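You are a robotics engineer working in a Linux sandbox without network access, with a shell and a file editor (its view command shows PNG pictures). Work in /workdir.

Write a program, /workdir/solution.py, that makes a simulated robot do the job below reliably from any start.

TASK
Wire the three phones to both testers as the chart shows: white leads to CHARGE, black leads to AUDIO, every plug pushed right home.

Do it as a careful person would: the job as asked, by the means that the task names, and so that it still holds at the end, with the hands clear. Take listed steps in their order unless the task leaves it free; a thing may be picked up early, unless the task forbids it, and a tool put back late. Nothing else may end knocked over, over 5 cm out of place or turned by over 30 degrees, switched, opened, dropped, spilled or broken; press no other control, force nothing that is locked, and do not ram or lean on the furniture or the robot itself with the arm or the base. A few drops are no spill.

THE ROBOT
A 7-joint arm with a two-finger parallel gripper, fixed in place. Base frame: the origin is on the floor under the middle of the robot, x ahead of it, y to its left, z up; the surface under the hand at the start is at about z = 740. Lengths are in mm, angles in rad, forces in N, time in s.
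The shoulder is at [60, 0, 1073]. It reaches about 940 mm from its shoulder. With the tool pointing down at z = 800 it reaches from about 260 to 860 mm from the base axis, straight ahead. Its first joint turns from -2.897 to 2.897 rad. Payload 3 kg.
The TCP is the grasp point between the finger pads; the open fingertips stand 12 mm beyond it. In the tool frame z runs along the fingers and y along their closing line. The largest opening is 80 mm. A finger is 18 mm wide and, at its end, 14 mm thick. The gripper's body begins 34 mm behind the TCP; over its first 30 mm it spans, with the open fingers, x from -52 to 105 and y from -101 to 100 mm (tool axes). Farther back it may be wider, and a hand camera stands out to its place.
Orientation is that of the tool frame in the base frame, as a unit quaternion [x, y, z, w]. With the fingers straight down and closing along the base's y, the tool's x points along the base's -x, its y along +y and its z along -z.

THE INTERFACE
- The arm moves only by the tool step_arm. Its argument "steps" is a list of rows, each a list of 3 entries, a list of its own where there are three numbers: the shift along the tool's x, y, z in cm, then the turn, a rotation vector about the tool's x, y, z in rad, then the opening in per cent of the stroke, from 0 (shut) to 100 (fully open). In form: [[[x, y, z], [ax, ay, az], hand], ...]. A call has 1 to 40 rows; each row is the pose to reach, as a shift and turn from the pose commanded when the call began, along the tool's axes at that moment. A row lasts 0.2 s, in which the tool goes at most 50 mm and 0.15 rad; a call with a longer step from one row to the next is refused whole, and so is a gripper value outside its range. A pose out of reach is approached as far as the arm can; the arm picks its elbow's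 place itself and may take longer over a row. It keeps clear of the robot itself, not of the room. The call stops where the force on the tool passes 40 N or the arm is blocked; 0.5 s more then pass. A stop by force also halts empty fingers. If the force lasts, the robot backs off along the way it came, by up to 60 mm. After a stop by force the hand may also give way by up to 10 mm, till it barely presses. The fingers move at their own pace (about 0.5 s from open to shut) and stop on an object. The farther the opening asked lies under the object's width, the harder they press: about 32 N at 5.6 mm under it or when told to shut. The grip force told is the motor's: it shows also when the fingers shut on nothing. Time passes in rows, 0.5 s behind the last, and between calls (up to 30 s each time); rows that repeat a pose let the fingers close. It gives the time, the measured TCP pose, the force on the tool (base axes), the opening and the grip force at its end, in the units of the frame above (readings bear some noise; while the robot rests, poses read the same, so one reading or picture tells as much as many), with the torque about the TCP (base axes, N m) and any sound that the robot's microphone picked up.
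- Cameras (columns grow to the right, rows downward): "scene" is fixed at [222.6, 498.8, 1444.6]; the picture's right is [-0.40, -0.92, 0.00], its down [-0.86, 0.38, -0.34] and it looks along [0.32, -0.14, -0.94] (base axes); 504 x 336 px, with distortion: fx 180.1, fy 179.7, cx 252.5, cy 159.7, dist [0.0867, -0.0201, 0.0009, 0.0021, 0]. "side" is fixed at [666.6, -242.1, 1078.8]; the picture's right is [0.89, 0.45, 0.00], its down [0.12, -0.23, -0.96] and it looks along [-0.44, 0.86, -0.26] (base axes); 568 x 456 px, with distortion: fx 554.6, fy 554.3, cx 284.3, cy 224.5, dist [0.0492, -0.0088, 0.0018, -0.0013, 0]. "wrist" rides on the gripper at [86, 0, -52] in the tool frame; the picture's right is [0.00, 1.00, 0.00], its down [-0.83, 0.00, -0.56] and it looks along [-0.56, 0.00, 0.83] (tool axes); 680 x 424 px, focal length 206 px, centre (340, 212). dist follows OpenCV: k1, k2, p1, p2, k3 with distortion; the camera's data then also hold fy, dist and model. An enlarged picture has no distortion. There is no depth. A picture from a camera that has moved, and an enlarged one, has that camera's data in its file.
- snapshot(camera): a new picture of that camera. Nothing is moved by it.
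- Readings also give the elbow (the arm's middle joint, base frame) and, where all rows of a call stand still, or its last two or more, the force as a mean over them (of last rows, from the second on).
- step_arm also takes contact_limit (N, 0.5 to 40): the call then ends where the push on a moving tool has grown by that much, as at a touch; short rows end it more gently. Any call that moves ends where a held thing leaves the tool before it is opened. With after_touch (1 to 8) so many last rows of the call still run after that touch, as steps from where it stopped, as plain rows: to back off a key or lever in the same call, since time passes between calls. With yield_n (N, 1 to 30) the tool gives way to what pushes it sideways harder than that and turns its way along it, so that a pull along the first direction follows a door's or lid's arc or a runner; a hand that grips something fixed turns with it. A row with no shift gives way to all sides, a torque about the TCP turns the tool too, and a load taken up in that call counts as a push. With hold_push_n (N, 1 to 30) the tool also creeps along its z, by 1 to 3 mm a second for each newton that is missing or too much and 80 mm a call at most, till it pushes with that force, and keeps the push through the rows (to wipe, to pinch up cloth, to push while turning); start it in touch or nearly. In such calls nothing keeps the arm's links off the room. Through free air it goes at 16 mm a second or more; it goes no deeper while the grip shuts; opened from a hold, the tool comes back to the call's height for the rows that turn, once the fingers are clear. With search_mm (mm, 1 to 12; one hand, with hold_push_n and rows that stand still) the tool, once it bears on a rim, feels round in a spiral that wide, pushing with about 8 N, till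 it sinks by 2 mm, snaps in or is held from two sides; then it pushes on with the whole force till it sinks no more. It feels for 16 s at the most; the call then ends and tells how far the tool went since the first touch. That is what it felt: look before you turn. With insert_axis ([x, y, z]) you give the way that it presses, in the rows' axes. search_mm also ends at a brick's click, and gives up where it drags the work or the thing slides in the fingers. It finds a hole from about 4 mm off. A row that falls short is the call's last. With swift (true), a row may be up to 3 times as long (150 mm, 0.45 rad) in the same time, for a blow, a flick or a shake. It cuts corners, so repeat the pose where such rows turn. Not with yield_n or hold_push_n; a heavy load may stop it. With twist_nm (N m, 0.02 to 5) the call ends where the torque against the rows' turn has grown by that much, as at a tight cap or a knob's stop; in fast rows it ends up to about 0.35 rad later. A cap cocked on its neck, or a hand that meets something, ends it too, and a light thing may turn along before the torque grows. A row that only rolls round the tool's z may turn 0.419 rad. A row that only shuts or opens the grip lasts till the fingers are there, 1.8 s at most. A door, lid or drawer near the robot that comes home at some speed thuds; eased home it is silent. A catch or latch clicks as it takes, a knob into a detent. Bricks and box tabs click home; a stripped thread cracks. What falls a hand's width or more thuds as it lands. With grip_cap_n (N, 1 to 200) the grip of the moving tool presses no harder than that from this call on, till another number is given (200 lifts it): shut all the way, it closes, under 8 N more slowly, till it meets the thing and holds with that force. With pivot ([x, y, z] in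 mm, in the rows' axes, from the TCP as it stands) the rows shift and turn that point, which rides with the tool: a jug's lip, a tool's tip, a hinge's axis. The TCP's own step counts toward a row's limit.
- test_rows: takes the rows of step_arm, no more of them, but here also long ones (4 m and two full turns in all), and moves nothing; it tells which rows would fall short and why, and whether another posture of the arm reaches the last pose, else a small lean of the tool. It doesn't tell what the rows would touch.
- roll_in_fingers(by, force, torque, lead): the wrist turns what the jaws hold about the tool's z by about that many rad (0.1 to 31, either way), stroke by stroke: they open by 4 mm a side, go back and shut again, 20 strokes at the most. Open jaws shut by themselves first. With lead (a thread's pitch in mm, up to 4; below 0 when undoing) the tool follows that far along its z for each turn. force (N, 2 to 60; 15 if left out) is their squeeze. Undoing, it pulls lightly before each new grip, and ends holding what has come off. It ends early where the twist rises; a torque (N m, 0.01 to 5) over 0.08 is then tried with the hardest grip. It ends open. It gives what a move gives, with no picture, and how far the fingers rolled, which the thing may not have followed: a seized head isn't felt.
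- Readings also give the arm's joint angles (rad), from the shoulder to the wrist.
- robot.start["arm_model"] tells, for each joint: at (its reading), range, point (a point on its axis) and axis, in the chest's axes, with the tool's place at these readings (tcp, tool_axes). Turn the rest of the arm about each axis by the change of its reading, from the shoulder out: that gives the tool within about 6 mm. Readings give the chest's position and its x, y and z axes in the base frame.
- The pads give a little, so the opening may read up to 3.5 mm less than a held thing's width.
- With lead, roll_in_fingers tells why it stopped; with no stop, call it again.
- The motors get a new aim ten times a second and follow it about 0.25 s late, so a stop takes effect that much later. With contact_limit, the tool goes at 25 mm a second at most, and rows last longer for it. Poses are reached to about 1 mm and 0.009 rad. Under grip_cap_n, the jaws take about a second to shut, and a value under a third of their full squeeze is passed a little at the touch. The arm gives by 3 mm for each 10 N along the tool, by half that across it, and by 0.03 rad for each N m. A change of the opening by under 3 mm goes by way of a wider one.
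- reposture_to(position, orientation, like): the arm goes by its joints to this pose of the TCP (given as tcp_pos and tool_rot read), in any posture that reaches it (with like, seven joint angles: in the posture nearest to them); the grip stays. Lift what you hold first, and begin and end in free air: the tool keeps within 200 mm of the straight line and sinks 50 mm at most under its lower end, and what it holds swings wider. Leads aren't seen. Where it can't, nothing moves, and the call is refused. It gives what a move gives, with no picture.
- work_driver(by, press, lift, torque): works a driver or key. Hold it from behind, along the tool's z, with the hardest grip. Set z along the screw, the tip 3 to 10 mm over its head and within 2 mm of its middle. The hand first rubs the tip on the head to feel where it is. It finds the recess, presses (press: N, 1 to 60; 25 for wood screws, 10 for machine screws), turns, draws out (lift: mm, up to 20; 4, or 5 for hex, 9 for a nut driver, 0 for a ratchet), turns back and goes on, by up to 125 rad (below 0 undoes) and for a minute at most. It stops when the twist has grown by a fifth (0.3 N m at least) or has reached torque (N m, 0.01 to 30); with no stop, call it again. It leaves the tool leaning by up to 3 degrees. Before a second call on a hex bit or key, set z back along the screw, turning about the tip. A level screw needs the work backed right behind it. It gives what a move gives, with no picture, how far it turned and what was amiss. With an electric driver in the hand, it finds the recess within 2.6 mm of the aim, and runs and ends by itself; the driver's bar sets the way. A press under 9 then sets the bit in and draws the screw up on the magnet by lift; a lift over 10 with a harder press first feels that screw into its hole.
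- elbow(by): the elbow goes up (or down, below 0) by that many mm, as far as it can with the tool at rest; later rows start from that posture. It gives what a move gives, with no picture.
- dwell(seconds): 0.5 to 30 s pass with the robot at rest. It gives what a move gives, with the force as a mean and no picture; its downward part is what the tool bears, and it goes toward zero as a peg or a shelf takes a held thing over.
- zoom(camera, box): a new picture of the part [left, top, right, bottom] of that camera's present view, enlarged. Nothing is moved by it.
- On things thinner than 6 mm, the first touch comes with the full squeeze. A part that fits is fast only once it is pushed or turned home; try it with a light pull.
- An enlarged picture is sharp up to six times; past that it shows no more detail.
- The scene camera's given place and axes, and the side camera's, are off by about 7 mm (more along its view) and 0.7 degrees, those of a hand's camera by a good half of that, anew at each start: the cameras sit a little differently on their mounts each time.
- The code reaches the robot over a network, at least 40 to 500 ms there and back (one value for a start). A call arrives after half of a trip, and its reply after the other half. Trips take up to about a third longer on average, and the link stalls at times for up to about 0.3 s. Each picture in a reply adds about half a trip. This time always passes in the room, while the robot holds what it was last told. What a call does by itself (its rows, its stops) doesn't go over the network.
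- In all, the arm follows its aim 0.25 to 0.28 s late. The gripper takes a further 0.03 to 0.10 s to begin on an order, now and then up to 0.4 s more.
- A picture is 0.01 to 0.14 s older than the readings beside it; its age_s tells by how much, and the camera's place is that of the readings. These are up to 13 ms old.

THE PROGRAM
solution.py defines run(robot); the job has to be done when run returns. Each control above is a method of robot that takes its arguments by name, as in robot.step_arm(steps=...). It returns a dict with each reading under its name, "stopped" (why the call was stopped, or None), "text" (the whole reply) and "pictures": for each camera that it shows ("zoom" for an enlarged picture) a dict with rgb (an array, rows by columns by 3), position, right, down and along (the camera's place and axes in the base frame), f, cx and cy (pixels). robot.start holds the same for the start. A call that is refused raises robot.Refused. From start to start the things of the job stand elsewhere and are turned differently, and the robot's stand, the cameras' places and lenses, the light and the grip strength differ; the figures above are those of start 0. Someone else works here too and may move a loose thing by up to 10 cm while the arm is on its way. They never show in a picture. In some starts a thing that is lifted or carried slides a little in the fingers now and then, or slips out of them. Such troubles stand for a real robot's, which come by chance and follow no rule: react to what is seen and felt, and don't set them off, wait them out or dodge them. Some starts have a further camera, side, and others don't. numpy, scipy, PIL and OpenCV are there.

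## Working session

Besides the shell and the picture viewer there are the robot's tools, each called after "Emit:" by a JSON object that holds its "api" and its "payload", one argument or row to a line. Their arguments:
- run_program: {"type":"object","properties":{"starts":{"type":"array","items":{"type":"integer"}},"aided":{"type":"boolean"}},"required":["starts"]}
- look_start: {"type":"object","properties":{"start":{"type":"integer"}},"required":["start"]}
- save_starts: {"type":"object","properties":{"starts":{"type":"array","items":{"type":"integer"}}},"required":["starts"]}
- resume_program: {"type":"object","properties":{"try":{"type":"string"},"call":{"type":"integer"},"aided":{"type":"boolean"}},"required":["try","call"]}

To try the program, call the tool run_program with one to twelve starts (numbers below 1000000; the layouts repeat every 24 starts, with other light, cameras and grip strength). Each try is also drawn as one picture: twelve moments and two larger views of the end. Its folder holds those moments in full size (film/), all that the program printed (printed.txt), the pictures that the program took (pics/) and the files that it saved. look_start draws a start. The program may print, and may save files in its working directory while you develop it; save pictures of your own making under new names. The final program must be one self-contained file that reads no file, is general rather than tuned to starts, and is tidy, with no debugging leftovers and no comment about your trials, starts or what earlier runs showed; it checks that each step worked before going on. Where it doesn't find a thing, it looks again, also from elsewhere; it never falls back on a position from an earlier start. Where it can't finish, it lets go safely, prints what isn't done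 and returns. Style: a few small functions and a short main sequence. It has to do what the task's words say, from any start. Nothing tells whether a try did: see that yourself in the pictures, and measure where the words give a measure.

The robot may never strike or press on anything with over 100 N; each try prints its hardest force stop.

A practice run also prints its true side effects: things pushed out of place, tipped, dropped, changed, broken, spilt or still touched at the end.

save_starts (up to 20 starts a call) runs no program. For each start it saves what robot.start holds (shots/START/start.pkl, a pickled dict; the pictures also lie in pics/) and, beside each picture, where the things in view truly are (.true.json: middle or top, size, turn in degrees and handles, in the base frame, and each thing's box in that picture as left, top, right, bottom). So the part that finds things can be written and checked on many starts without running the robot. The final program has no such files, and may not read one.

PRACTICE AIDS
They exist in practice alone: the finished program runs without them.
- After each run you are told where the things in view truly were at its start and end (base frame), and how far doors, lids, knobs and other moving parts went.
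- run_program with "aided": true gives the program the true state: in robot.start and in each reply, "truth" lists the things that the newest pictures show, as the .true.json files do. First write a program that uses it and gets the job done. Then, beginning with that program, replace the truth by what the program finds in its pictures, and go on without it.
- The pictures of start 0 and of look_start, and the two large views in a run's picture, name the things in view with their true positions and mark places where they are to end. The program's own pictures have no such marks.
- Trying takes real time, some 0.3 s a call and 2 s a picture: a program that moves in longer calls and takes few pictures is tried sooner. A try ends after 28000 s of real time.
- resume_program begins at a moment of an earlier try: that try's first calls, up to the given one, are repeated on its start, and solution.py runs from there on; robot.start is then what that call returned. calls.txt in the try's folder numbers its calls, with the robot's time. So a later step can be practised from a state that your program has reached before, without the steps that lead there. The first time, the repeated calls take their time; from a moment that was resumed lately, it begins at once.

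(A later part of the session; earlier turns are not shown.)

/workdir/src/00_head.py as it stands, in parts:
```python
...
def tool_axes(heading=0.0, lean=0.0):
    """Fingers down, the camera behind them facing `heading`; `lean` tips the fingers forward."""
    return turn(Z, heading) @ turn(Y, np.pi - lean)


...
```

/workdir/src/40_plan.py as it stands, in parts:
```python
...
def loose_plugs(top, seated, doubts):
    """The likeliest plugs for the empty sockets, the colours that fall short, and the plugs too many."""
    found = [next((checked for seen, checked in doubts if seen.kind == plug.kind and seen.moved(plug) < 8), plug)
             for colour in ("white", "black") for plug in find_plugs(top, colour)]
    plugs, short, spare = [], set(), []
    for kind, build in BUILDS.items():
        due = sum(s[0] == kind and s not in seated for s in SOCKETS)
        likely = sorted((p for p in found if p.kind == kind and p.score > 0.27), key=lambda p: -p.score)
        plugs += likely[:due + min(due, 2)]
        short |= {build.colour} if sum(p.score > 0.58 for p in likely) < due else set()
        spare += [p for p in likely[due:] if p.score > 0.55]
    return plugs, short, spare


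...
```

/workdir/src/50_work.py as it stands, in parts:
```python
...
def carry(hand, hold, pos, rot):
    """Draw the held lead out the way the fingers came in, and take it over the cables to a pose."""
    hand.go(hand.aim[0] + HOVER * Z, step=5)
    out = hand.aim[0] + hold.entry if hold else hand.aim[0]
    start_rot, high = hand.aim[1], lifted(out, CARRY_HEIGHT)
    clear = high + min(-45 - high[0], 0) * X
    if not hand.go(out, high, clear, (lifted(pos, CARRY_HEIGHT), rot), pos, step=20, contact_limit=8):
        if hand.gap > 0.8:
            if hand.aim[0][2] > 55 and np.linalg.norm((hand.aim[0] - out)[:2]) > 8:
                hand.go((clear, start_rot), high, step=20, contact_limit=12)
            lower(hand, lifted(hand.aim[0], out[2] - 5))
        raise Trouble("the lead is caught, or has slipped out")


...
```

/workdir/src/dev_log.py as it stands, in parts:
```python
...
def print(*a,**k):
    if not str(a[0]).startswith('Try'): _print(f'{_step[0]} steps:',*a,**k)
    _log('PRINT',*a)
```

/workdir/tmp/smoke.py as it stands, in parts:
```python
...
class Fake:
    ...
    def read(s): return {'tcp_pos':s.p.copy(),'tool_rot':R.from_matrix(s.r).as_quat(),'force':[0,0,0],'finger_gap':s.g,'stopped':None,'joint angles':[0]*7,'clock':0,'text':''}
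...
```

Emit:
{"api": "run_program", "payload": {
  "starts": [142,141,127,134,139,132,130,124,133,143,122,123],
  "aided": true
}}

```text
start 142: the program ran to its end; ended at 1052 s after 612 calls; force stops 2, the hardest at 40 N; side effects: none; picture: runs/023_start142/film.png
truly, at the start (base frame, mm): white usb lead middle [746.0, -158.0, 742.0]; wide white plug middle [870.0, -182.0, 744.0], turned -111.0 degrees; white usb lead middle [565.0, -96.0, 742.0]; wide white plug middle [645.0, -195.0, 744.0], turned -151.0 degrees; slim white plug middle [609.0, -216.0, 743.0], turned -151.0 degrees; white usb lead middle [486.0, -195.0, 742.0]; wide white plug middle [584.0, -276.0, 744.0], turned -139.0 degrees; slim white plug middle [552.0, -304.0, 743.0], turned -139.0 degrees; black audio lead middle [395.0, -278.0, 742.0]; black plug middle [509.0, -343.0, 744.0], turned -127.0 degrees; black plug middle [487.0, -366.0, 744.0], turned -130.0 degrees; black audio lead middle [372.0, -304.0, 753.0]; black plug middle [455.0, -407.0, 744.0], turned -136.0 degrees; black plug middle [426.0, -414.0, 744.0], turned -137.0 degrees; black audio lead middle [331.0, -475.0, 742.0]; black plug middle [412.0, -577.0, 744.0], turned -150.0 degrees
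truly, at the end (base frame, mm): white usb lead middle [587.0, -279.0, 766.0]; wide white plug middle [729.0, -223.0, 774.0], turned -135.0 degrees; slim white plug middle [531.0, -422.0, 775.0], turned -135.0 degrees; white usb lead middle [591.0, -189.0, 753.0]; wide white plug middle [706.0, -246.0, 775.0], turned -134.0 degrees; slim white plug middle [653.0, -300.0, 775.0], turned -136.0 degrees; white usb lead middle [591.0, -210.0, 757.0]; wide white plug middle [752.0, -200.0, 775.0], turned -137.0 degrees; slim white plug middle [592.0, -361.0, 775.0], turned -136.0 degrees; black audio lead middle [420.0, -373.0, 756.0]; black plug middle [575.0, -382.0, 775.0], turned -135.0 degrees; black plug middle [429.0, -528.0, 775.0], turned -135.0 degrees; black audio lead middle [433.0, -357.0, 752.0]; black plug middle [514.0, -444.0, 775.0], turned -135.0 degrees; black plug middle [474.0, -483.0, 775.0], turned -136.0 degrees; black audio lead middle [470.0, -339.0, 762.0]
17 steps: All twelve plugs are home.

start 141: the program ran to its end; ended at 690 s after 438 calls; force stops 0; side effects: none; picture: runs/023_start141/film.png
truly, at the start (base frame, mm): white usb lead middle [72.0, 630.0, 742.0]; wide white plug middle [120.0, 747.0, 744.0], turned -32.0 degrees; slim white plug middle [156.0, 725.0, 743.0], turned -32.0 degrees; white usb lead middle [108.0, 571.0, 742.0]; wide white plug middle [176.0, 678.0, 744.0], turned -42.0 degrees; slim white plug middle [207.0, 650.0, 743.0], turned -42.0 degrees; white usb lead middle [175.0, 537.0, 742.0]; wide white plug middle [249.0, 640.0, 744.0], turned -45.0 degrees; slim white plug middle [278.0, 611.0, 743.0], turned -45.0 degrees; black audio lead middle [239.0, 474.0, 744.0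]; black plug middle [298.0, 587.0, 744.0], turned -37.0 degrees; black plug middle [332.0, 562.0, 744.0], turned -37.0 degrees; black audio lead middle [192.0, 429.0, 742.0]; black plug middle [289.0, 517.0, 744.0], turned -57.0 degrees; black plug middle [312.0, 481.0, 744.0], turned -57.0 degrees; black audio lead middle [464.0, 302.0, 742.0]
truly, at the end (base frame, mm): white usb lead middle [211.0, 599.0, 758.0]; wide white plug middle [187.0, 765.0, 775.0], turned -46.0 degrees; slim white plug middle [387.0, 566.0, 775.0], turned -45.0 degrees; white usb lead middle [143.0, 638.0, 754.0]; wide white plug middle [211.0, 742.0, 775.0], turned -45.0 degrees; slim white plug middle [265.0, 688.0, 775.0], turned -45.0 degrees; white usb lead middle [176.0, 625.0, 757.0]; wide white plug middle [165.0, 787.0, 775.0], turned -45.0 degrees; slim white plug middle [326.0, 627.0, 775.0], turned -45.0 degrees; black audio lead middle [348.0, 442.0, 755.0]; black plug middle [448.0, 510.0, 775.0], turned -45.0 degrees; black plug middle [408.0, 549.0, 775.0], turned -45.0 degrees; black audio lead middle [337.0, 455.0, 757.0]; black plug middle [347.0, 610.0, 775.0], turned -44.0 degrees; black plug middle [493.0, 465.0, 775.0], turned -45.0 degrees; black audio lead middle [315.0, 513.0, 761.0]
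12 steps: All twelve plugs are home.

start 127: the program ran to its end; ended at 2794 s after 1402 calls; force stops 1, the hardest at 148 N; side effects: none; picture: runs/023_start127/film.png
truly, at the start (base frame, mm): white usb lead middle [126.0, 535.0, 742.0]; wide white plug middle [207.0, 632.0, 744.0], turned -48.0 degrees; slim white plug middle [235.0, 601.0, 743.0], turned -48.0 degrees; white usb lead middle [154.0, 459.0, 742.0]; wide white plug middle [264.0, 523.0, 744.0], turned -71.0 degrees; slim white plug middle [278.0, 483.0, 743.0], turned -71.0 degrees; white usb lead middle [270.0, 382.0, 742.0]; wide white plug middle [364.0, 467.0, 744.0], turned -58.0 degrees; slim white plug middle [387.0, 432.0, 743.0], turned -58.0 degrees; black audio lead middle [380.0, 232.0, 743.0]; black plug middle [398.0, 360.0, 744.0], turned -22.0 degrees; black plug middle [436.0, 349.0, 744.0], turned -21.0 degrees; black audio lead middle [409.0, 229.0, 744.0]; black plug middle [493.0, 327.0, 744.0], turned -46.0 degrees; black plug middle [521.0, 296.0, 744.0], turned -49.0 degrees; black audio lead middle [605.0, 158.0, 742.0]
truly, at the end (base frame, mm): white usb lead middle [274.0, 451.0, 758.0]; wide white plug middle [271.0, 611.0, 775.0], turned -45.0 degrees; slim white plug middle [432.0, 450.0, 775.0], turned -45.0 degrees; white usb lead middle [322.0, 415.0, 758.0]; wide white plug middle [294.0, 587.0, 775.0], turned -42.0 degrees; slim white plug middle [493.0, 389.0, 775.0], turned -46.0 degrees; white usb lead middle [254.0, 456.0, 754.0]; wide white plug middle [317.0, 565.0, 775.0], turned -45.0 degrees; slim white plug middle [371.0, 511.0, 775.0], turned -45.0 degrees; black audio lead middle [481.0, 284.0, 762.0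]; black plug middle [454.0, 433.0, 775.0], turned -44.0 degrees; black plug middle [599.0, 288.0, 775.0], turned -45.0 degrees; black audio lead middle [535.0, 262.0, 756.0]; black plug middle [576.0, 310.0, 775.0], turned 135.0 degrees; black plug middle [515.0, 372.0, 775.0], turned -45.0 degrees; black audio lead middle [506.0, 250.0, 755.0]
44 steps: Not done: these sockets are still empty: [('jack', 62.0), ('jack', -198.0)]

start 134: the program ran to its end; ended at 857 s after 493 calls; force stops 1, the hardest at 40 N; side effects: none; picture: runs/023_start134/film.png
truly, at the start (base frame, mm): white usb lead middle [57.0, 513.0, 743.0]; wide white plug middle [99.0, 635.0, 744.0], turned -28.0 degrees; slim white plug middle [132.0, 611.0, 743.0], turned -31.0 degrees; white usb lead middle [83.0, 508.0, 744.0]; wide white plug middle [178.0, 591.0, 744.0], turned -54.0 degrees; slim white plug middle [201.0, 556.0, 743.0], turned -58.0 degrees; white usb lead middle [188.0, 463.0, 742.0]; wide white plug middle [287.0, 543.0, 744.0], turned -60.0 degrees; slim white plug middle [308.0, 507.0, 743.0], turned -60.0 degrees; black audio lead middle [272.0, 368.0, 744.0]; black plug middle [341.0, 476.0, 744.0], turned -42.0 degrees; black plug middle [374.0, 450.0, 744.0], turned -45.0 degrees; black audio lead middle [276.0, 341.0, 743.0]; black plug middle [392.0, 394.0, 744.0], turned -77.0 degrees; black plug middle [407.0, 357.0, 744.0], turned -70.0 degrees; black audio lead middle [512.0, 307.0, 742.0]
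truly, at the end (base frame, mm): white usb lead middle [214.0, 533.0, 762.0]; wide white plug middle [200.0, 681.0, 775.0], turned 135.0 degrees; slim white plug middle [361.0, 521.0, 775.0], turned -45.0 degrees; white usb lead middle [249.0, 490.0, 757.0]; wide white plug middle [223.0, 658.0, 775.0], turned -43.0 degrees; slim white plug middle [423.0, 460.0, 775.0], turned -45.0 degrees; white usb lead middle [192.0, 518.0, 753.0]; wide white plug middle [246.0, 636.0, 775.0], turned -45.0 degrees; slim white plug middle [300.0, 583.0, 775.0], turned -45.0 degrees; black audio lead middle [370.0, 354.0, 754.0]; black plug middle [383.0, 504.0, 775.0], turned -45.0 degrees; black plug middle [528.0, 359.0, 775.0], turned -46.0 degrees; black audio lead middle [358.0, 356.0, 756.0]; black plug middle [444.0, 443.0, 775.0], turned -45.0 degrees; black plug middle [483.0, 404.0, 775.0], turned -45.0 degrees; black audio lead middle [352.0, 408.0, 762.0]
14 steps: All twelve plugs are home.

start 139: the program ran to its end; ended at 2714 s after 1520 calls; force stops 1, the hardest at 40 N; side effects: none; picture: runs/023_start139/film.png
truly, at the start (base frame, mm): white usb lead middle [126.0, 503.0, 742.0]; wide white plug middle [159.0, 626.0, 744.0], turned -25.0 degrees; slim white plug middle [197.0, 609.0, 743.0], turned -25.0 degrees; white usb lead middle [192.0, 451.0, 743.0]; wide white plug middle [230.0, 567.0, 744.0], turned -33.0 degrees; slim white plug middle [267.0, 556.0, 743.0], turned -30.0 degrees; white usb lead middle [217.0, 399.0, 743.0]; wide white plug middle [312.0, 484.0, 744.0], turned -56.0 degrees; slim white plug middle [334.0, 449.0, 743.0], turned -58.0 degrees; black audio lead middle [287.0, 271.0, 743.0];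 black plug middle [356.0, 387.0, 744.0], turned -33.0 degrees; black plug middle [368.0, 363.0, 744.0], turned -36.0 degrees; black audio lead middle [331.0, 258.0, 743.0]; black plug middle [432.0, 337.0, 744.0], turned -55.0 degrees; black plug middle [453.0, 307.0, 744.0], turned -64.0 degrees; black audio lead middle [425.0, 172.0, 742.0]
truly, at the end (base frame, mm): white usb lead middle [285.0, 462.0, 757.0]; wide white plug middle [258.0, 623.0, 775.0], turned -45.0 degrees; slim white plug middle [458.0, 425.0, 775.0], turned -45.0 degrees; white usb lead middle [215.0, 508.0, 766.0]; wide white plug middle [139.0, 537.0, 749.0], turned -159.0 degrees; slim white plug middle [336.0, 547.0, 774.0], turned -45.0 degrees; white usb lead middle [239.0, 498.0, 757.0]; wide white plug middle [236.0, 645.0, 775.0], turned -43.0 degrees; slim white plug middle [396.0, 486.0, 775.0], turned -46.0 degrees; black audio lead middle [417.0, 331.0, 760.0]; black plug middle [563.0, 323.0, 775.0], turned -45.0 degrees; black plug middle [418.0, 469.0, 775.0], turned -45.0 degrees; black audio lead middle [401.0, 309.0, 755.0]; black plug middle [479.0, 408.0, 775.0], turned -45.0 degrees; black plug middle [518.0, 368.0, 775.0], turned -45.0 degrees; black audio lead middle [375.0, 360.0, 755.0]
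44 steps: Not done: these sockets are still empty: [('wide', 166.0)]

start 132: the program ran to its end; ended at 2010 s after 1261 calls; force stops 0; side effects: none; picture: runs/023_start132/film.png
truly, at the start (base frame, mm): white usb lead middle [301.0, 462.0, 744.0]; wide white plug middle [360.0, 574.0, 744.0], turned -39.0 degrees; slim white plug middle [393.0, 550.0, 744.0], turned -36.0 degrees; white usb lead middle [343.0, 524.0, 745.0]; wide white plug middle [409.0, 629.0, 744.0], turned -43.0 degrees; slim white plug middle [440.0, 601.0, 743.0], turned -43.0 degrees; white usb lead middle [365.0, 495.0, 743.0]; wide white plug middle [464.0, 575.0, 744.0], turned -61.0 degrees; slim white plug middle [483.0, 538.0, 743.0], turned -58.0 degrees; black audio lead middle [420.0, 386.0, 742.0]; black plug middle [507.0, 482.0, 744.0], turned -51.0 degrees; black plug middle [533.0, 450.0, 744.0], turned -51.0 degrees; black audio lead middle [486.0, 334.0, 742.0]; black plug middle [580.0, 423.0, 744.0], turned -56.0 degrees; black plug middle [604.0, 389.0, 744.0], turned -56.0 degrees; black audio lead middle [613.0, 230.0, 742.0]
truly, at the end (base frame, mm): white usb lead middle [403.0, 597.0, 774.0]; wide white plug middle [422.0, 671.0, 774.0], turned -45.0 degrees; slim white plug middle [477.0, 618.0, 776.0], turned 134.0 degrees; white usb lead middle [417.0, 536.0, 761.0]; wide white plug middle [399.0, 693.0, 775.0], turned -44.0 degrees; slim white plug middle [598.0, 496.0, 775.0], turned -46.0 degrees; white usb lead middle [377.0, 574.0, 761.0]; wide white plug middle [377.0, 717.0, 775.0], turned -45.0 degrees; slim white plug middle [537.0, 557.0, 775.0], turned -46.0 degrees; black audio lead middle [545.0, 393.0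, 758.0]; black plug middle [559.0, 540.0, 775.0], turned -45.0 degrees; black plug middle [705.0, 394.0, 775.0], turned -45.0 degrees; black audio lead middle [546.0, 375.0, 754.0]; black plug middle [620.0, 479.0, 775.0], turned -45.0 degrees; black plug middle [660.0, 439.0, 775.0], turned -45.0 degrees; black audio lead middle [526.0, 426.0, 764.0]
37 steps: All twelve plugs are home.

start 130: the program ran to its end; ended at 726 s after 482 calls; force stops 0; side effects: none; picture: runs/023_start130/film.png
truly, at the start (base frame, mm): white usb lead middle [188.0, 433.0, 743.0]; wide white plug middle [257.0, 540.0, 744.0], turned -35.0 degrees; slim white plug middle [285.0, 515.0, 743.0], turned -40.0 degrees; white usb lead middle [227.0, 497.0, 742.0]; wide white plug middle [278.0, 614.0, 744.0], turned -33.0 degrees; slim white plug middle [313.0, 591.0, 743.0], turned -33.0 degrees; white usb lead middle [276.0, 447.0, 742.0]; wide white plug middle [346.0, 553.0, 744.0], turned -41.0 degrees; slim white plug middle [377.0, 525.0, 743.0], turned -43.0 degrees; black audio lead middle [317.0, 338.0, 742.0]; black plug middle [380.0, 452.0, 744.0], turned -38.0 degrees; black plug middle [413.0, 426.0, 744.0], turned -38.0 degrees; black audio lead middle [393.0, 265.0, 742.0]; black plug middle [476.0, 366.0, 744.0], turned -49.0 degrees; black plug middle [503.0, 334.0, 744.0], turned -49.0 degrees; black audio lead middle [483.0, 221.0, 742.0]
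truly, at the end (base frame, mm): white usb lead middle [316.0, 495.0, 758.0]; wide white plug middle [294.0, 659.0, 775.0], turned -45.0 degrees; slim white plug middle [493.0, 460.0, 775.0], turned -46.0 degrees; white usb lead middle [274.0, 524.0, 755.0]; wide white plug middle [271.0, 681.0, 774.0], turned -44.0 degrees; slim white plug middle [428.0, 523.0, 774.0], turned -60.0 degrees; white usb lead middle [254.0, 526.0, 753.0]; wide white plug middle [317.0, 636.0, 775.0], turned -45.0 degrees; slim white plug middle [371.0, 583.0, 775.0], turned -45.0 degrees; black audio lead middle [442.0, 351.0, 753.0]; black plug middle [452.0, 504.0, 775.0], turned -45.0 degrees; black plug middle [599.0, 359.0, 775.0], turned -45.0 degrees; black audio lead middle [431.0, 354.0, 754.0]; black plug middle [515.0, 443.0, 775.0], turned -45.0 degrees; black plug middle [554.0, 404.0, 775.0], turned -45.0 degrees; black audio lead middle [432.0, 421.0, 766.0]
13 steps: All twelve plugs are home.

start 124: the program ran to its end; ended at 1495 s after 786 calls; force stops 0; side effects: none; picture: runs/023_start124/film.png
truly, at the start (base frame, mm): white usb lead middle [70.0, 681.0, 742.0]; wide white plug middle [167.0, 764.0, 744.0], turned -59.0 degrees; slim white plug middle [189.0, 728.0, 743.0], turned -59.0 degrees; white usb lead middle [160.0, 572.0, 742.0]; wide white plug middle [264.0, 646.0, 744.0], turned -64.0 degrees; slim white plug middle [282.0, 608.0, 743.0], turned -64.0 degrees; white usb lead middle [232.0, 439.0, 742.0]; wide white plug middle [295.0, 549.0, 744.0], turned -39.0 degrees; slim white plug middle [327.0, 522.0, 743.0], turned -39.0 degrees; black audio lead middle [284.0, 386.0, 742.0]; black plug middle [366.0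, 487.0, 744.0], turned -48.0 degrees; black plug middle [394.0, 456.0, 744.0], turned -48.0 degrees; black audio lead middle [365.0, 321.0, 742.0]; black plug middle [419.0, 439.0, 744.0], turned -34.0 degrees; black plug middle [454.0, 416.0, 744.0], turned -34.0 degrees; black audio lead middle [403.0, 241.0, 742.0]
truly, at the end (base frame, mm): white usb lead middle [313.0, 552.0, 761.0]; wide white plug middle [258.0, 694.0, 775.0], turned -45.0 degrees; slim white plug middle [456.0, 497.0, 775.0], turned -49.0 degrees; white usb lead middle [225.0, 555.0, 753.0]; wide white plug middle [281.0, 671.0, 775.0], turned -45.0 degrees; slim white plug middle [335.0, 617.0, 774.0], turned -47.0 degrees; white usb lead middle [238.0, 563.0, 757.0]; wide white plug middle [236.0, 716.0, 775.0], turned -44.0 degrees; slim white plug middle [396.0, 557.0, 775.0], turned -45.0 degrees; black audio lead middle [399.0, 403.0, 754.0]; black plug middle [418.0, 540.0, 775.0], turned -45.0 degrees; black plug middle [564.0, 394.0, 775.0], turned -45.0 degrees; black audio lead middle [407.0, 373.0, 754.0]; black plug middle [478.0, 479.0, 775.0], turned -45.0 degrees; black plug middle [518.0, 439.0, 775.0], turned -45.0 degrees; black audio lead middle [368.0, 437.0, 760.0]
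21 steps: All twelve plugs are home.

start 133: the program ran to its end; ended at 685 s after 438 calls; force stops 0; side effects: none; picture: runs/023_start133/film.png
truly, at the start (base frame, mm): white usb lead middle [130.0, 531.0, 742.0]; wide white plug middle [192.0, 642.0, 744.0], turned -39.0 degrees; slim white plug middle [225.0, 616.0, 743.0], turned -39.0 degrees; white usb lead middle [185.0, 463.0, 742.0]; wide white plug middle [263.0, 563.0, 744.0], turned -48.0 degrees; slim white plug middle [292.0, 532.0, 743.0], turned -48.0 degrees; white usb lead middle [253.0, 432.0, 744.0]; wide white plug middle [356.0, 505.0, 744.0], turned -66.0 degrees; slim white plug middle [376.0, 469.0, 743.0], turned -62.0 degrees; black audio lead middle [294.0, 408.0, 742.0]; black plug middle [418.0, 448.0, 744.0], turned -80.0 degrees; black plug middle [423.0, 407.0, 744.0], turned -79.0 degrees; black audio lead middle [371.0, 269.0, 742.0]; black plug middle [455.0, 369.0, 744.0], turned -49.0 degrees; black plug middle [482.0, 337.0, 744.0], turned -49.0 degrees; black audio lead middle [488.0, 167.0, 742.0]
truly, at the end (base frame, mm): white usb lead middle [315.0, 494.0, 760.0]; wide white plug middle [294.0, 658.0, 775.0], turned -45.0 degrees; slim white plug middle [492.0, 461.0, 775.0], turned -47.0 degrees; white usb lead middle [264.0, 516.0, 754.0]; wide white plug middle [317.0, 635.0, 775.0], turned -44.0 degrees; slim white plug middle [371.0, 582.0, 775.0], turned -46.0 degrees; white usb lead middle [280.0, 520.0, 757.0]; wide white plug middle [271.0, 681.0, 775.0], turned -45.0 degrees; slim white plug middle [432.0, 521.0, 774.0], turned -46.0 degrees; black audio lead middle [408.0, 396.0, 757.0]; black plug middle [393.0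, 565.0, 775.0], turned -45.0 degrees; black plug middle [576.0, 381.0, 775.0], turned -45.0 degrees; black audio lead middle [442.0, 338.0, 754.0]; black plug middle [514.0, 443.0, 775.0], turned -45.0 degrees; black plug middle [554.0, 404.0, 775.0], turned -45.0 degrees; black audio lead middle [442.0, 349.0, 759.0]
12 steps: All twelve plugs are home.

start 143: the program ran to its end; ended at 820 s after 480 calls; force stops 0; side effects: none; picture: runs/023_start143/film.png
truly, at the start (base frame, mm): white usb lead middle [-39.0, 654.0, 742.0]; wide white plug middle [25.0, 764.0, 744.0], turned -40.0 degrees; slim white plug middle [57.0, 737.0, 743.0], turned -40.0 degrees; white usb lead middle [110.0, 603.0, 743.0]; wide white plug middle [125.0, 729.0, 744.0], turned -18.0 degrees; slim white plug middle [166.0, 717.0, 743.0], turned -17.0 degrees; white usb lead middle [74.0, 613.0, 743.0]; wide white plug middle [192.0, 677.0, 744.0], turned -60.0 degrees; slim white plug middle [193.0, 619.0, 743.0], turned -74.0 degrees; black audio lead middle [180.0, 510.0, 742.0]; black plug middle [260.0, 612.0, 744.0], turned -47.0 degrees; black plug middle [288.0, 581.0, 744.0], turned -47.0 degrees; black audio lead middle [236.0, 401.0, 742.0]; black plug middle [298.0, 515.0, 744.0], turned -38.0 degrees; black plug middle [331.0, 490.0, 744.0], turned -38.0 degrees; black audio lead middle [495.0, 391.0, 742.0]
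truly, at the end (base frame, mm): white usb lead middle [129.0, 662.0, 755.0]; wide white plug middle [175.0, 777.0, 775.0], turned -44.0 degrees; slim white plug middle [229.0, 724.0, 775.0], turned -46.0 degrees; white usb lead middle [178.0, 669.0, 766.0]; wide white plug middle [152.0, 800.0, 775.0], turned -45.0 degrees; slim white plug middle [350.0, 603.0, 775.0], turned -47.0 degrees; white usb lead middle [166.0, 668.0, 760.0]; wide white plug middle [130.0, 823.0, 775.0], turned -44.0 degrees; slim white plug middle [290.0, 663.0, 774.0], turned -45.0 degrees; black audio lead middle [302.0, 491.0, 755.0]; black plug middle [312.0, 646.0, 775.0], turned -44.0 degrees; black plug middle [457.0, 500.0, 775.0], turned -45.0 degrees; black audio lead middle [319.0, 464.0, 754.0]; black plug middle [372.0, 585.0, 775.0], turned -45.0 degrees; black plug middle [412.0, 545.0, 775.0], turned -45.0 degrees; black audio lead middle [289.0, 562.0, 768.0]
13 steps: All twelve plugs are home.

start 122: the program ran to its end; ended at 748 s after 452 calls; force stops 0; side effects: none; picture: runs/023_start122/film.png
truly, at the start (base frame, mm): white usb lead middle [522.0, 383.0, 742.0]; wide white plug middle [649.0, 388.0, 744.0], turned -97.0 degrees; slim white plug middle [644.0, 346.0, 743.0], turned -97.0 degrees; white usb lead middle [437.0, 243.0, 742.0]; wide white plug middle [562.0, 265.0, 744.0], turned -89.0 degrees; slim white plug middle [562.0, 223.0, 743.0], turned -89.0 degrees; white usb lead middle [487.0, 138.0, 742.0]; wide white plug middle [612.0, 162.0, 744.0], turned -89.0 degrees; slim white plug middle [613.0, 120.0, 743.0], turned -89.0 degrees; black audio lead middle [481.0, 62.0, 742.0]; black plug middle [611.0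, 72.0, 744.0], turned -95.0 degrees; black plug middle [607.0, 30.0, 744.0], turned -95.0 degrees; black audio lead middle [453.0, -16.0, 742.0]; black plug middle [583.0, -20.0, 744.0], turned -101.0 degrees; black plug middle [574.0, -61.0, 744.0], turned -101.0 degrees; black audio lead middle [536.0, -220.0, 742.0]
truly, at the end (base frame, mm): white usb lead middle [563.0, 226.0, 757.0]; wide white plug middle [674.0, 340.0, 775.0], turned -90.0 degrees; slim white plug middle [674.0, 113.0, 775.0], turned -90.0 degrees; white usb lead middle [551.0, 236.0, 754.0]; wide white plug middle [673.0, 276.0, 775.0], turned -90.0 degrees; slim white plug middle [674.0, 200.0, 775.0], turned -91.0 degrees; white usb lead middle [572.0, 166.0, 758.0]; wide white plug middle [673.0, 307.0, 775.0], turned -86.0 degrees; slim white plug middle [674.0, 28.0, 775.0], turned -91.0 degrees; black audio lead middle [560.0, -18.0, 756.0]; black plug middle [677.0, 85.0, 775.0], turned -89.0 degrees; black plug middle [677.0, -120.0, 775.0], turned -90.0 degrees; black audio lead middle [555.0, -4.0, 754.0]; black plug middle [677.0, 0.0, 775.0], turned -90.0 degrees; black plug middle [677.0, -56.0, 775.0], turned -90.0 degrees; black audio lead middle [601.0, 44.0, 767.0]
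13 steps: All twelve plugs are home.

start 123: the program ran to its end; ended at 800 s after 474 calls; force stops 1, the hardest at 40 N; side effects: none; picture: runs/023_start123/film.png
truly, at the start (base frame, mm): white usb lead middle [72.0, 706.0, 742.0]; wide white plug middle [190.0, 752.0, 744.0], turned -78.0 degrees; slim white plug middle [199.0, 711.0, 743.0], turned -78.0 degrees; white usb lead middle [167.0, 593.0, 742.0]; wide white plug middle [242.0, 696.0, 744.0], turned -46.0 degrees; slim white plug middle [271.0, 666.0, 743.0], turned -46.0 degrees; white usb lead middle [237.0, 546.0, 742.0]; wide white plug middle [314.0, 647.0, 744.0], turned -47.0 degrees; slim white plug middle [343.0, 616.0, 743.0], turned -47.0 degrees; black audio lead middle [298.0, 457.0, 743.0]; black plug middle [364.0, 566.0, 744.0], turned -47.0 degrees; black plug middle [394.0, 545.0, 744.0], turned -43.0 degrees; black audio lead middle [316.0, 433.0, 744.0]; black plug middle [425.0, 504.0, 744.0], turned -64.0 degrees; black plug middle [441.0, 466.0, 744.0], turned -63.0 degrees; black audio lead middle [325.0, 358.0, 742.0]
truly, at the end (base frame, mm): white usb lead middle [246.0, 621.0, 758.0]; wide white plug middle [234.0, 787.0, 775.0], turned -48.0 degrees; slim white plug middle [396.0, 628.0, 775.0], turned -45.0 degrees; white usb lead middle [281.0, 601.0, 759.0]; wide white plug middle [258.0, 765.0, 775.0], turned -45.0 degrees; slim white plug middle [457.0, 567.0, 775.0], turned -47.0 degrees; white usb lead middle [220.0, 630.0, 753.0]; wide white plug middle [281.0, 742.0, 774.0], turned -45.0 degrees; slim white plug middle [335.0, 688.0, 775.0], turned -45.0 degrees; black audio lead middle [403.0, 466.0, 756.0]; black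 plug middle [417.0, 611.0, 775.0], turned -45.0 degrees; black plug middle [563.0, 465.0, 775.0], turned -45.0 degrees; black audio lead middle [415.0, 442.0, 753.0]; black plug middle [518.0, 510.0, 775.0], turned -45.0 degrees; black plug middle [479.0, 550.0, 775.0], turned -45.0 degrees; black audio lead middle [376.0, 499.0, 756.0]
13 steps: All twelve plugs are home.
```

```bash
cd /workdir/tmp && python steps.py '023_start*' | sed -e "s/the fingers //; s/ for the empty sock//; s/, or has slipped o//" | cut -c1-190; grep -h STOP ../runs/023_start*/log.txt | grep -v search_ | sed -e 's/J \[.*\]//' | cut -c1-220
```

```text
##### 023_start122 13 steps ['PRINT All twelve plugs are home.']
7 s(-30,234,-11|94)>[s3] x100 CABLE  
##### 023_start123 13 steps ['PRINT All twelve plugs are home.']
5 j(-61,-53,2|95)>[j-230] x98 S S 
11 j(-74,-143,28|57)>[j-166] x59 sk0.15  STOP !the lead is caught 
12 j(-40,-125,30|85)>[j-166] ODD x83@z7.0 sk-0.15 c4 S 
13 j(-52,-145,34|84)>[j-110] ODD x89 sk-0.15 e-4,16  S [w166]1.3 PUSH (13 seats)
##### 023_start124 21 steps ['PRINT All twelve plugs are home.']
11 s(-23,272,23|100)>[s-83] x100 CABLE  
13 j(-144,-95,-23|43)>[j-24] ODD x46@z10.0 
14 j(-12,-14,-41|41)>[j-24] ODD x53 CABLE e-28,-40  POP 
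15 EXTRA [s89]1.0 [j62]None [j62]None [j62]None j(-77,-27,-69|74)>[j-24] x79@z8.6 S S S pushed False False  !the plug did not go in (13 seats)
16 j(-40,-46,-30|97)>[j-24] x85@z16.2 CABLE  
17 DRAW [j-230] POP S 
18 [s89]0.9 [s3]1.0 [j62]None [j62]None [j62]None [j-24]None [j-24]None [j-24]None j(-101,-105,-5|94)>[j-24] x91@z7.8 sk0.60 e-8,16 c1 S S (16 seats)
19 j(-30,62,9|87)>[j62] x90@z7.1 S S S pushed False False  !the plug did not go in 
20 j(-18,21,-2|40)>[j62] x76 CABLE e0,-8  
21 j(-77,15,-26|92)>[j62] x86@z7.1 S S (12 seats)
##### 023_start127 44 steps ["PRINT Not done: these sockets are still empty: [('jack', 62.0), ('jack', -198.0)]"]
9 j(-28,-144,43|84)>[j-110] x95 CABLE sk-0.45 e-8,16 c18 STOP !shut to 0.0 mm 
11 j(26,-289,19|61)>[j-110] x98 CABLE  
12 j(-57,-298,-34|90)>[j-110] x93 S S 
13 j(-16,-212,-11|68)>[j-198] x97 CABLE sk0.15 e0,4  
14 j(-51,-155,22|96)>[j62] x84@z7.8 e-8,12  !came down on something 
15 j(-29,-270,-9|95)>[j-198] ODD x98 sk0.30  
16 j(-35,-182,9|67)>[j62] x76@z7.8 e-20,20  !shut to 0.0 mm 
17 j(-34,-209,0|50)>[j62] x65@z7.8 CABLE e0,24 c3 !shut to 0.0 mm 
19 j(-31,-207,17|45)>[j62] x50@z9.3 sk-0.45 e-28,24 c19 !shut to 0.0 mm 
20 DRAW [j-198] POP !the arm fell short (None) 
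21 [j-166]9.3 [j-166]9.3 [j-166]8.5 PUSH [j-166]8.3 [j-166]9.8 [j-166]8.1 PUSH [j-166]7.0 [j-166]7.0 [j-166]5.6 PUSH [j-166]3.8 [j-166]4.0 [j-166]3.1 [j-198]None [j-198]None [j-198]None j(-3
22 j(-47,-218,-52|72)>[j-166] x65 CABLE sk-0.45 e8,28  !shut to 0.2 mm 
23 j(-40,-219,-37|69)>[j-166] x59 CABLE sk0.15 e12,-20 c15 !shut to 0.0 mm 
24 j(-50,-206,-47|49)>[j-166] x54 CABLE sk0.45 e0,28 c16 !shut to 0.0 mm 
25 DRAW [j-110] POP 
26 [j-166]2.6 PUSH [j-198]None [j-198]None [j-198]None j(-41,-221,-47|80)>[j-198] ODD x79 CABLE e8,20 c2 !shut to 0.0 mm (14 seats)
27 j(-37,-219,-41|65)>[j-198] ODD x74 CABLE sk0.45 e12,24 c1 !shut to 0.0 mm 
28 j(-36,-223,-38|86)>[j-198] ODD x77 sk0.30 e-20,-8 c11 
30 j(-129,-171,172|43)>[j62] x49@z23.5 PLUG e0,-20 c1 !shut to 4.6 mm 
33 DRAW [j-198] POP S (11 seats)
34 [j-166]0.9 [j-198]14.9 [j-198]14.9 [j-198]5.0 PUSH [j-198]14.9 [j-198]14.9 j(-99,-130,41|44)>[j62] ODD x43@z21.3 (16 seats)
35 j(-97,-122,41|54)>[j62] ODD x42@z23.4 CABLE  
36 j(-110,-115,43|44)>[j62] ODD x40@z21.5 
37 j(-130,-203,-90|32)>[j62] ODD x36 
38 [j-198]14.9 [j-198]14.9 [j-198]14.9 PUSH j(-134,-148,-133|45)>[j-198] ODD x23@z25.0 (13 seats)
39 j(-110,-116,43|41)>[j-198] ODD x41@z21.4 
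40 j(-125,-126,-133|41)>[j-198] ODD x36@z21.5 
41 j(-132,-148,-131|51)>[j-198] ODD x24@z19.9 
42 [j-198]14.9 [j-198]14.9 [j-198]14.9 PUSH j(-131,-205,-92|44)>[j-198] ODD x43 sk0.15 e-16,24  !shut to 2.3 mm (13 seats)
43 EXTRA j(-115,-148,-129|45)>[j-198] ODD x30@z19.9 
44 j(-131,-214,-80|31)>[j-198] ODD x40 
##### 023_start130 13 steps ['PRINT All twelve plugs are home.']
6 s(-104,101,9|100)>[s-83] x100 CABLE e-20,4  !the lead is caught 
13 j(-46,-263,-43|81)>[j62] x94 sk0.30  S [w230]1.9 PUSH [w230]1.5 PUSH (14 seats)
##### 023_start132 37 steps ['PRINT All twelve plugs are home.']
12 s(-29,107,-32|70)>[s89] x69 sk0.30 e-16,-20  DOWN5.5 
13 s(-57,83,-52|97)>[s89] x90 sk0.30 e-12,-16  DOWN5.9 
14 s(-79,47,-71|99)>[s89] x95 e4,24  S pushed False False  !the plug did not go in 
16 DRAW [w166] POP 
17 [s89]None [s89]None [s89]None s(-43,161,23|84)>[s89] x93 e-16,16  DOWN5.7 (14 seats)
19 s(-98,216,-157|37)>[s89] ODD x15@z38.5 
20 [s89]None [s89]None [s89]None !no plug was found (14 seats)
21 DRAW [w166] POP S 
22 [w198]1.8 PUSH [w198]1.8 PUSH [w198]1.5 PUSH [w166]1.2 PUSH [s89]None [s89]None [s89]None s(-58,263,17|39)>[s89] ODD x11@z29.1 (18 seats)
23 s(-81,178,-69|48)>[s89] ODD x20 
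24 [w198]3.6 [s89]None [s89]None [s89]None s(-143,166,-120|30)>[s89] ODD x23@z10.0 (15 seats)
25 s(-12,187,-96|37)>[s89] ODD x9@z25.6 
26 DRAW [w166] POP 
27 [s89]None [s89]None [s89]None s(-164,190,-71|43)>[s89] ODD x39@z13.4 (14 seats)
28 [s89]None [s89]None [s89]None s(-179,225,-157|38)>[s89] ODD x10@z10.6 (14 seats)
29 s(-160,187,-88|49)>[s89] ODD x52@z15.6 PLUG sk0.45 e-28,-12  
30 s(-185,173,-73|82)>[s89] x74 sk0.45 e-8,-8 c1 !came down on something 
31 DRAW [w166] POP 
32 [s89]None [s89]None [s89]None s(-195,124,-101|84)>[s89] x84 CABLE sk-0.45 e-28,24  !came down on something (14 seats)
33 s(-193,115,-114|86)>[s89] x65 CABLE sk0.90 e-32,8  !shut to 0.1 mm 
34 s(-174,127,-116|67)>[s89] x56@z10.7 sk0.60 e-20,-12  !came down on something 
35 s(-150,138,-127|64)>[s89] x58 CABLE sk-0.60 e12,-16  
36 DRAW [w166] POP 
37 [w198]1.0 [s89]None [s89]None [s89]None s(-213,127,-118|98)>[s89] x89 sk-0.15 c3 S (26 seats)
##### 023_start133 12 steps ['PRINT All twelve plugs are home.']
##### 023_start134 14 steps ['PRINT All twelve plugs are home.']
3 j(-65,-117,-28|92)>[j-110] x83 S S 
11 j(58,-332,-34|97)>[j-198] x91 CABLE  STOP 
12 j(-54,-290,-52|84)>[j-198] ODD x93 sk0.45  
13 j(-15,-248,-5|66)>[j62] ODD x90 CABLE e0,-8  
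14 j(-49,-283,-17|85)>[j62] ODD x91 (12 seats)
##### 023_start139 44 steps ["PRINT Not done: these sockets are still empty: [('wide', 166.0)]"]
1 j(-82,-130,-11|89)>[j-110] x84 S S 
5 s(-35,154,-22|96)>[s89] x99 CABLE sk0.90 e-20,-12 c2 POP !the lead is caught 
6 EXTRA [w230]9.8 [w230]None [w230]9.7 PUSH w(-12,240,23|74)>[w230] x100 CABLE sk-0.60 e-16,-4  (6 seats)
8 w(-65,107,-49|97)>[w166] x91 CABLE sk0.30 e4,-8  STOP 
9 EXTRA s(-76,130,-73|98)>[s89] x99 sk-0.60  S 
10 w(-27,178,-13|100)>[w166] x100 CABLE e0,-12  
11 w(-85,53,-62|100)>[w166] x86 e8,-8  S pushed False False  !the plug did not go in 
13 EXTRA [w166]None [w166]None [w166]None j(-74,-226,-4|86)>[j62] x95 (8 seats)
14 EXTRA j(-84,-266,-60|64)>[j-198] x85 sk0.30  
15 EXTRA j(-100,-36,11|93)>[j-230] x95 c6 
16 EXTRA j(-80,-66,45|94)>[j-24] x97 
17 EXTRA s(-55,234,15|59)>[s-83] x94 e-8,12  
19 EXTRA w(-93,256,50|86)>[w198] x100 
20 EXTRA s(-54,171,21|69)>[w166] ODD x80@z12.1 PLUG sk-0.15 e0,-4 c15 !shut to 0.0 mm 
21 EXTRA s(-54,171,21|69)>[w166] ODD x79@z12.8 CABLE e-20,-8 c5 
22 w(-88,164,-28|79)>[w166] x61@z13.6 PLUG sk0.60 e12,-16  
24 DRAW [s89] POP S 
25 [w166]None [w166]None [w166]None [s89]1.1 PUSH w(-57,136,-30|94)>[w166] x59@z8.6 (15 seats)
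27 EXTRA s(-61,138,-26|59)>[w166] ODD x58@z8.5 PLUG e-12,-16  
29 EXTRA [w166]None [w166]None [w166]None DRAW [s89] POP S (14 seats)
30 [w166]None [w166]None [w166]None [s89]1.2 PUSH w(-77,99,-56|75)>[w166] x82@z10.8 (15 seats)
32 EXTRA [w166]None [w166]None [w166]None s(-78,102,-51|80)>[w166] ODD x83@z11.5 PLUG sk0.15  (14 seats)
34 EXTRA DRAW [s89] POP 
35 [w166]None [w166]None [w166]None w(-82,95,-60|87)>[w166] x83@z11.5 (14 seats)
37 EXTRA [w166]None [w166]None [w166]None w(-112,147,34|35)>[w166] x31 (14 seats)
38 EXTRA [w166]None [w166]None [w166]None s(-83,98,-57|84)>[w166] ODD x85@z10.8 PLUG sk-0.60 e0,4  STOP (14 seats)
39 DRAW [s89] POP S 
40 [w166]None [w166]None [w166]None [s89]1.3 PUSH w(-109,103,-66|58)>[w166] x72 CABLE e8,4  (15 seats)
41 EXTRA s(-123,244,28|62)>[w166] ODD x70@z12.8 PLUG sk0.15 e0,4  !shut to 0.1 mm 
42 w(-132,232,48|51)>[w166] ODD x71 sk0.30 e-12,16  !came down on something 
43 w(-116,217,38|63)>[w166] x78 sk-0.60 e4,16  !came down on something 
44 DRAW [s89] POP 
##### 023_start141 12 steps ['PRINT All twelve plugs are home.']
1 j(-50,-4,9|97)>[j-166] x98 S S 
##### 023_start142 17 steps ['PRINT All twelve plugs are home.']
9 w(71,332,23|89)>[w198] x99 CABLE e-8,-8  
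11 s(72,291,26|100)>[s-83] x100 CABLE sk-0.75 e-12,24 c6 STOP !shut to 16.6 mm 
12 s(42,282,26|100)>[s-83] x86 CABLE e-12,-4  
13 s(-56,297,54|98)>[s-83] x100 sk-0.45  STOP !shut to 0.0 mm 
15 j(25,-278,-15|98)>[j-198] x91 CABLE sk0.15  
17 j(-39,-195,-34|76)>[j-198] x81 sk0.45  [w198]2.5 PUSH [w198]1.1 (13 seats)
##### 023_start143 13 steps ['PRINT All twelve plugs are home.']
10 s(-13,-6,19|74)>[s3] x88 CABLE e-8,28  
13 j(29,-298,9|68)>[j62] x97 sk0.45  S S [w198]1.0 [s3]1.1 PUSH (13 seats)
365 t624 step_a n10 contact=8 pos [ -86.2 -147.1   31.8] h24 F [ 0.   0.7 -0.3] gap 7.4  STOP stopped in row 2: the force on the tool passed its limit at 40 N (the readings are from after the stop); the commanded pose is
311 t662 step_a n5  pos [ -60.9 -170.6   26.7] h2 F [0.5 0.9 1.4] gap 0.0  STOP stopped in row 1: the force on the tool passed its limit at 148 N (the readings are from after the stop); the commanded pose is now the meas
370 t651 step_a n8 contact=3 pos [ -48.8 -281.2   13.9] h-15 F [ 0.1 -0.6  0.8] gap 10.1  STOP stopped in row 8: the force on the tool passed its limit at 40 N (the readings are from after the stop); the commanded pose i
285 t491 step_a n5  pos [-97.1 140.8  12.4] h-45 F [0.1 0.  3.5] gap 2.5  STOP stopped in row 1: the force on the tool passed its limit at 40 N (the readings are from after the stop); the commanded pose is now the measur
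1298 t2268 step_a n2  pos [-89.8 109.6  29. ] h87 F [-0.  -0.3  0.4] gap 0.0  STOP stopped in row 2: the held thing left the tool; the commanded pose is now the measured one 
388 t668 step_a n5  pos [-49.1 226.8  14.4] h-3 F [-1.7 -0.3  6. ] gap 16.6  STOP stopped in row 1: the force on the tool passed its limit at 40 N (the readings are from after the stop); the commanded pose is now the mea
439 t763 step_a n5  pos [-66.6 284.7  18.9] h28 F [-2.4 -1.1  4.9] gap 0.0  STOP stopped in row 1: the force on the tool passed its limit at 40 N (the readings are from after the stop); the commanded pose is now the meas
```

```bash
cd /workdir/tmp && cat > around.py <<'E'
import sys,re
for a in sys.argv[1:]:
    d,n,b,c=a.split(':'); L=open(f'/workdir/runs/{d}/log.txt').read().split('\n')
    i=[k for k,l in enumerate(L) if l.startswith(n+' t')][0]; print('###',a)
    for l in L[i-int(b):i+int(c)+1]:
        l=re.sub(r' J \[.*?\]','',l); l=re.sub(r' t\d+ step_a ',' ',l); l=re.sub(r'insert_=\[.*?\]','',l); print(re.sub(r' +',' ',l)[:170])
E
python around.py 023_start127:311:9:2 023_start139:285:7:3 023_start142:388:7:1 023_start142:439:7:1 023_start134:370:2:2 023_start123:365:4:2; grep -h 'passed its limit' ../runs/01[789]_start*/log.txt ../runs/02[12]_start*/log.txt | sed -e 's/J \[.*\]//; s/the force on the tool passed its limit//; s/(the readings.*//' | cut -c1-170
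```

```text
### 023_start127:311:9:2
302 n13 pos [ 8.7 -125.4 129.6] h0 F [ 0.1 -0.4 -0.1] gap 0.0 
304 n5 pos [ 8.1 -224.3 130.8] h0 F [-0.1 -0.5 0.1] gap 0.0 
** exact 0.7s j(-28,-142,39|95) [ -27.5 -142.5] z 4.3 p 0 TRUE black front [ -27.9 -143.4] z4.0 h37 tilt90
** hold 0.5s cable [ -72. -175. 12.] h1 lean 0.0 skew -0.45 w12.4 entry [-8. 16.] clutter 18
306 n4 pos [ -78.5 -160.2 65. ] h1 F [-0.6 -0.6 -0.3] gap 0.0 
307 n10 contact=8 pos [ -71.4 -175.1 22.9] h1 F [-0.2 -0.1 1. ] gap 0.0 
308 n3 pos [ -71.5 -174.8 22.9] h2 F [-0. 0. -0.] gap 19.1 
309 n8 contact=3 pos [ -70.8 -175.1 15.6] h2 F [ 0.1 -0.6 1.5] gap 19.1 touch 
310 n1 pos [ -70.9 -175.1 15.5] h2 F [-0.5 0.2 0.8] gap 19.1 
311 n5 pos [ -60.9 -170.6 26.7] h2 F [0.5 0.9 1.4] gap 0.0 STOP stopped in row 1: the force on the tool passed its limit at 148 N (the readings are from after the stop); 
!! pinch: the fingers shut to 0.0 mm
PRINT Trying again: the fingers shut to 0.0 mm
### 023_start139:285:7:3
** exact 0.8s w(-64,107,-43|91) [-64.3 106.9] z 4.2 p 0 TRUE wide front [-64.6 107.5] z5.0 h-44 tilt85
** hold 0.4s cable [-97. 140. 12.] h-45 lean 0.0 skew 0.30 w9.0 entry [ 4. -8.] clutter 0
280 n8 pos [-91.9 131.5 66. ] h-45 F [0. 0. 1.] gap 0.0 
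281 n9 contact=8 pos [-96. 140.1 22.4] h-45 F [-1. -1.4 0. ] gap 0.0 
282 n3 pos [-96. 140. 22.4] h-45 F [ 0.2 -0.1 0.3] gap 15.8 
283 n8 contact=3 pos [-96.1 140.2 12.7] h-45 F [-1. -0.6 0.4] gap 15.8 
284 n1 pos [-97.3 140. 12.2] h-45 F [ 0.2 -0.1 1.5] gap 16.4 
285 n5 pos [-97.1 140.8 12.4] h-45 F [0.1 0. 3.5] gap 2.5 STOP stopped in row 1: the force on the tool passed its limit at 40 N (the readings are from after the stop); th
** gripped gap 2.5 above -0.1 
** set_aside w(-56,118,-26|91)
287 n2 pos [-97.5 141.3 22.5] h-45 F [0.5 0.6 0.5] gap 2.5 
### 023_start142:388:7:1
** hold 0.5s cable [-48. 227. 14.] h-3 lean 0.3 skew -0.75 w21.3 entry [-12. 24.] clutter 6
382 n4 pos [-59.3 249.8 63.3] h-2 F [ 0.8 0. -0.1] gap 0.0 
383 n11 contact=8 pos [-47.6 227.2 22.7] h-3 F [-0.5 -0.1 0. ] gap 0.0 
384 n3 pos [-46.9 227.7 22.7] h-3 F [-0.5 1.6 -0.1] gap 27.7 
385 n3 pos [-48.1 226.8 24.5] h-3 F [-0.8 1. -0.2] gap 27.8 
386 n8 contact=3 pos [-49. 226. 14.4] h-3 F [0.1 1.2 1.1] gap 27.8 
387 n1 pos [-48.9 226.2 14.4] h-3 F [-0.8 -0.4 3.4] gap 27.6 
388 n5 pos [-49.1 226.8 14.4] h-3 F [-1.7 -0.3 6. ] gap 16.6 STOP stopped in row 1: the force on the tool passed its limit at 40 N (the readings are from after the stop);
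!! pinch: the fingers shut to 16.6 mm
### 023_start142:439:7:1
** exact 0.9s s(-56,298,54|100) [-55.9 297.9] z 2.8 p 0 TRUE slim front [-56.6 297.7] z3.0 h53 tilt90
** hold 0.5s SQUARE [-66. 285. 15.] h28 lean 0.3 skew -0.45 w22.0 entry [0. 0.] clutter 0
434 n6 pos [-65. 284.2 65.4] h28 F [-0.2 0.8 0.3] gap 0.0 
435 n7 contact=8 pos [-65.8 285. 25.8] h28 F [ 0.3 0. -0.1] gap 0.0 
436 n3 pos [-65.8 285. 25.8] h28 F [-0.1 -0.2 -0.1] gap 28.8 
437 n6 contact=3 pos [-66.8 284.2 16.5] h28 F [-0.8 -0.8 -0.5] gap 28.8 
438 n1 pos [-66.8 284.4 16.6] h28 F [0.2 0.3 0. ] gap 28.8 
439 n5 pos [-66.6 284.7 18.9] h28 F [-2.4 -1.1 4.9] gap 0.0 STOP stopped in row 1: the force on the tool passed its limit at 40 N (the readings are from after the stop); 
!! pinch: the fingers shut to 0.0 mm
### 023_start134:370:2:2
368 n8 contact=8 pos [ -49. -280.7 24.6] h-15 F [0.2 0. 0. ] gap 0.0 
369 n3 pos [ -49. -280.5 23.7] h-15 F [ 0.2 -0.1 0. ] gap 10.1 
370 n8 contact=3 pos [ -48.8 -281.2 13.9] h-15 F [ 0.1 -0.6 0.8] gap 10.1 STOP stopped in row 8: the force on the tool passed its limit at 40 N (the readings are from aft
371 n1 pos [ -48.8 -281.2 13.9] h-15 F [-0.6 -0.1 0. ] gap 10.1 
372 n5 pos [ -48.9 -281.3 14.3] h-15 F [-0.2 0.3 -0. ] gap 1.8 
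### 023_start123:365:4:2
361 n1 pos [ -86.1 -148.1 13.4] h24 F [-0.3 -0.1 0.1] gap 17.9 
362 n5 pos [ -86. -148.2 13.1] h24 F [-0. -0.2 -0. ] gap 7.9 
** gripped gap 7.9 above -0.4 TRUE black front [ -72.8 -143.3] z4.0 h23 tilt90
364 n2 pos [ -85.9 -148.4 23.8] h24 F [ 0.4 1.1 -1.7] gap 7.8 
365 n10 contact=8 pos [ -86.2 -147.1 31.8] h24 F [ 0. 0.7 -0.3] gap 7.4 STOP stopped in row 2: the force on the tool passed its limit at 40 N (the readings are from after
366 n7 contact=3 pos [ -85.8 -147.3 18.2] h24 F [-0. -0.6 0.9] gap 7.4 
!! carry: the lead is caught, or has slipped out
425 t760 step_a n4  pos [ -8.2 238.   82.2] h-2 F [ 1.2 -0.7 -0.2] gap 70.3  STOP stopped in row 4:  at 54 N 
209 t344 step_a n2  pos [-11.8 203.2  58. ] h0 F [-0.7 -0.1  1.6] gap 70.0  STOP stopped in row 2:  at 40 N 
211 t348 step_a n3  pos [ -9.8 205.6  79.7] h0 F [ 0.7 -0.3  0.7] gap 70.3  STOP stopped in row 3:  at 43 N 
699 t1409 step_a n6 contact=3 pos [-124.8 -209.4   20.3] h-85 F [ 0.5 -0.6 -0.5] gap 38.0  STOP stopped in row 3:  at 40 N 
734 t1491 step_a n8  pos [-121.   -44.2  196.5] h-6 F [ 1.6  0.2 -1.7] gap 0.1  STOP stopped in row 6:  at 50 N 
   TEXT heard: pop | stops so far: 2, the hardest at 50 N | stopped in row 6:  at 50 N 
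743 t1502 step_a n10  pos [-41.1 109.6 198.7] h-0 F [  0.6 -11.8 -11.5] gap 0.1  STOP stopped in row 6:  at 42 N 
477 t828 step_a n16 contact=5 pos [ -39.6 -199.4   42.1] h-0 F [-4.2  0.8  1.5] gap 7.0  STOP stopped in row 2:  at 42 N 
526 t1112 step_a n5  pos [-100.3 -144.7   21.3] h-25 F [-1.3  0.2  3.9] gap 0.0  STOP stopped in row 1:  at 40 N 
1095 t2152 step_a n6 contact=3 pos [-90.2 203.1  20.2] h-21 F [-0.6  0.8  0.1] gap 41.1  STOP stopped in row 3:  at 40 N 
```

```bash
cd /workdir/tmp && python gv.py 023_start127:9:hover 023_start142:11:hover 023_start142:13:hover 023_start139:8:hover && cat gv.py
```

```text
import sys; sys.path.insert(0,'/workdir/tmp')
from lib import *
ims=[]
for a in sys.argv[1:]:
    d,st,tag=a.split(':')[:3]; fs=sorted(glob.glob(f'/workdir/runs/{d}/v{int(st):02d}_*{tag}.pkl'))
    for f in fs[:int(a.split(':')[3]) if a.count(':')>2 else 1]:
        im=loadv(f).rgb.copy(); cv2.putText(im,a,(5,20),0,0.6,(255,0,255),2); ims.append(im)
tile(ims,3,'/tmp/a.png',0.7)
```

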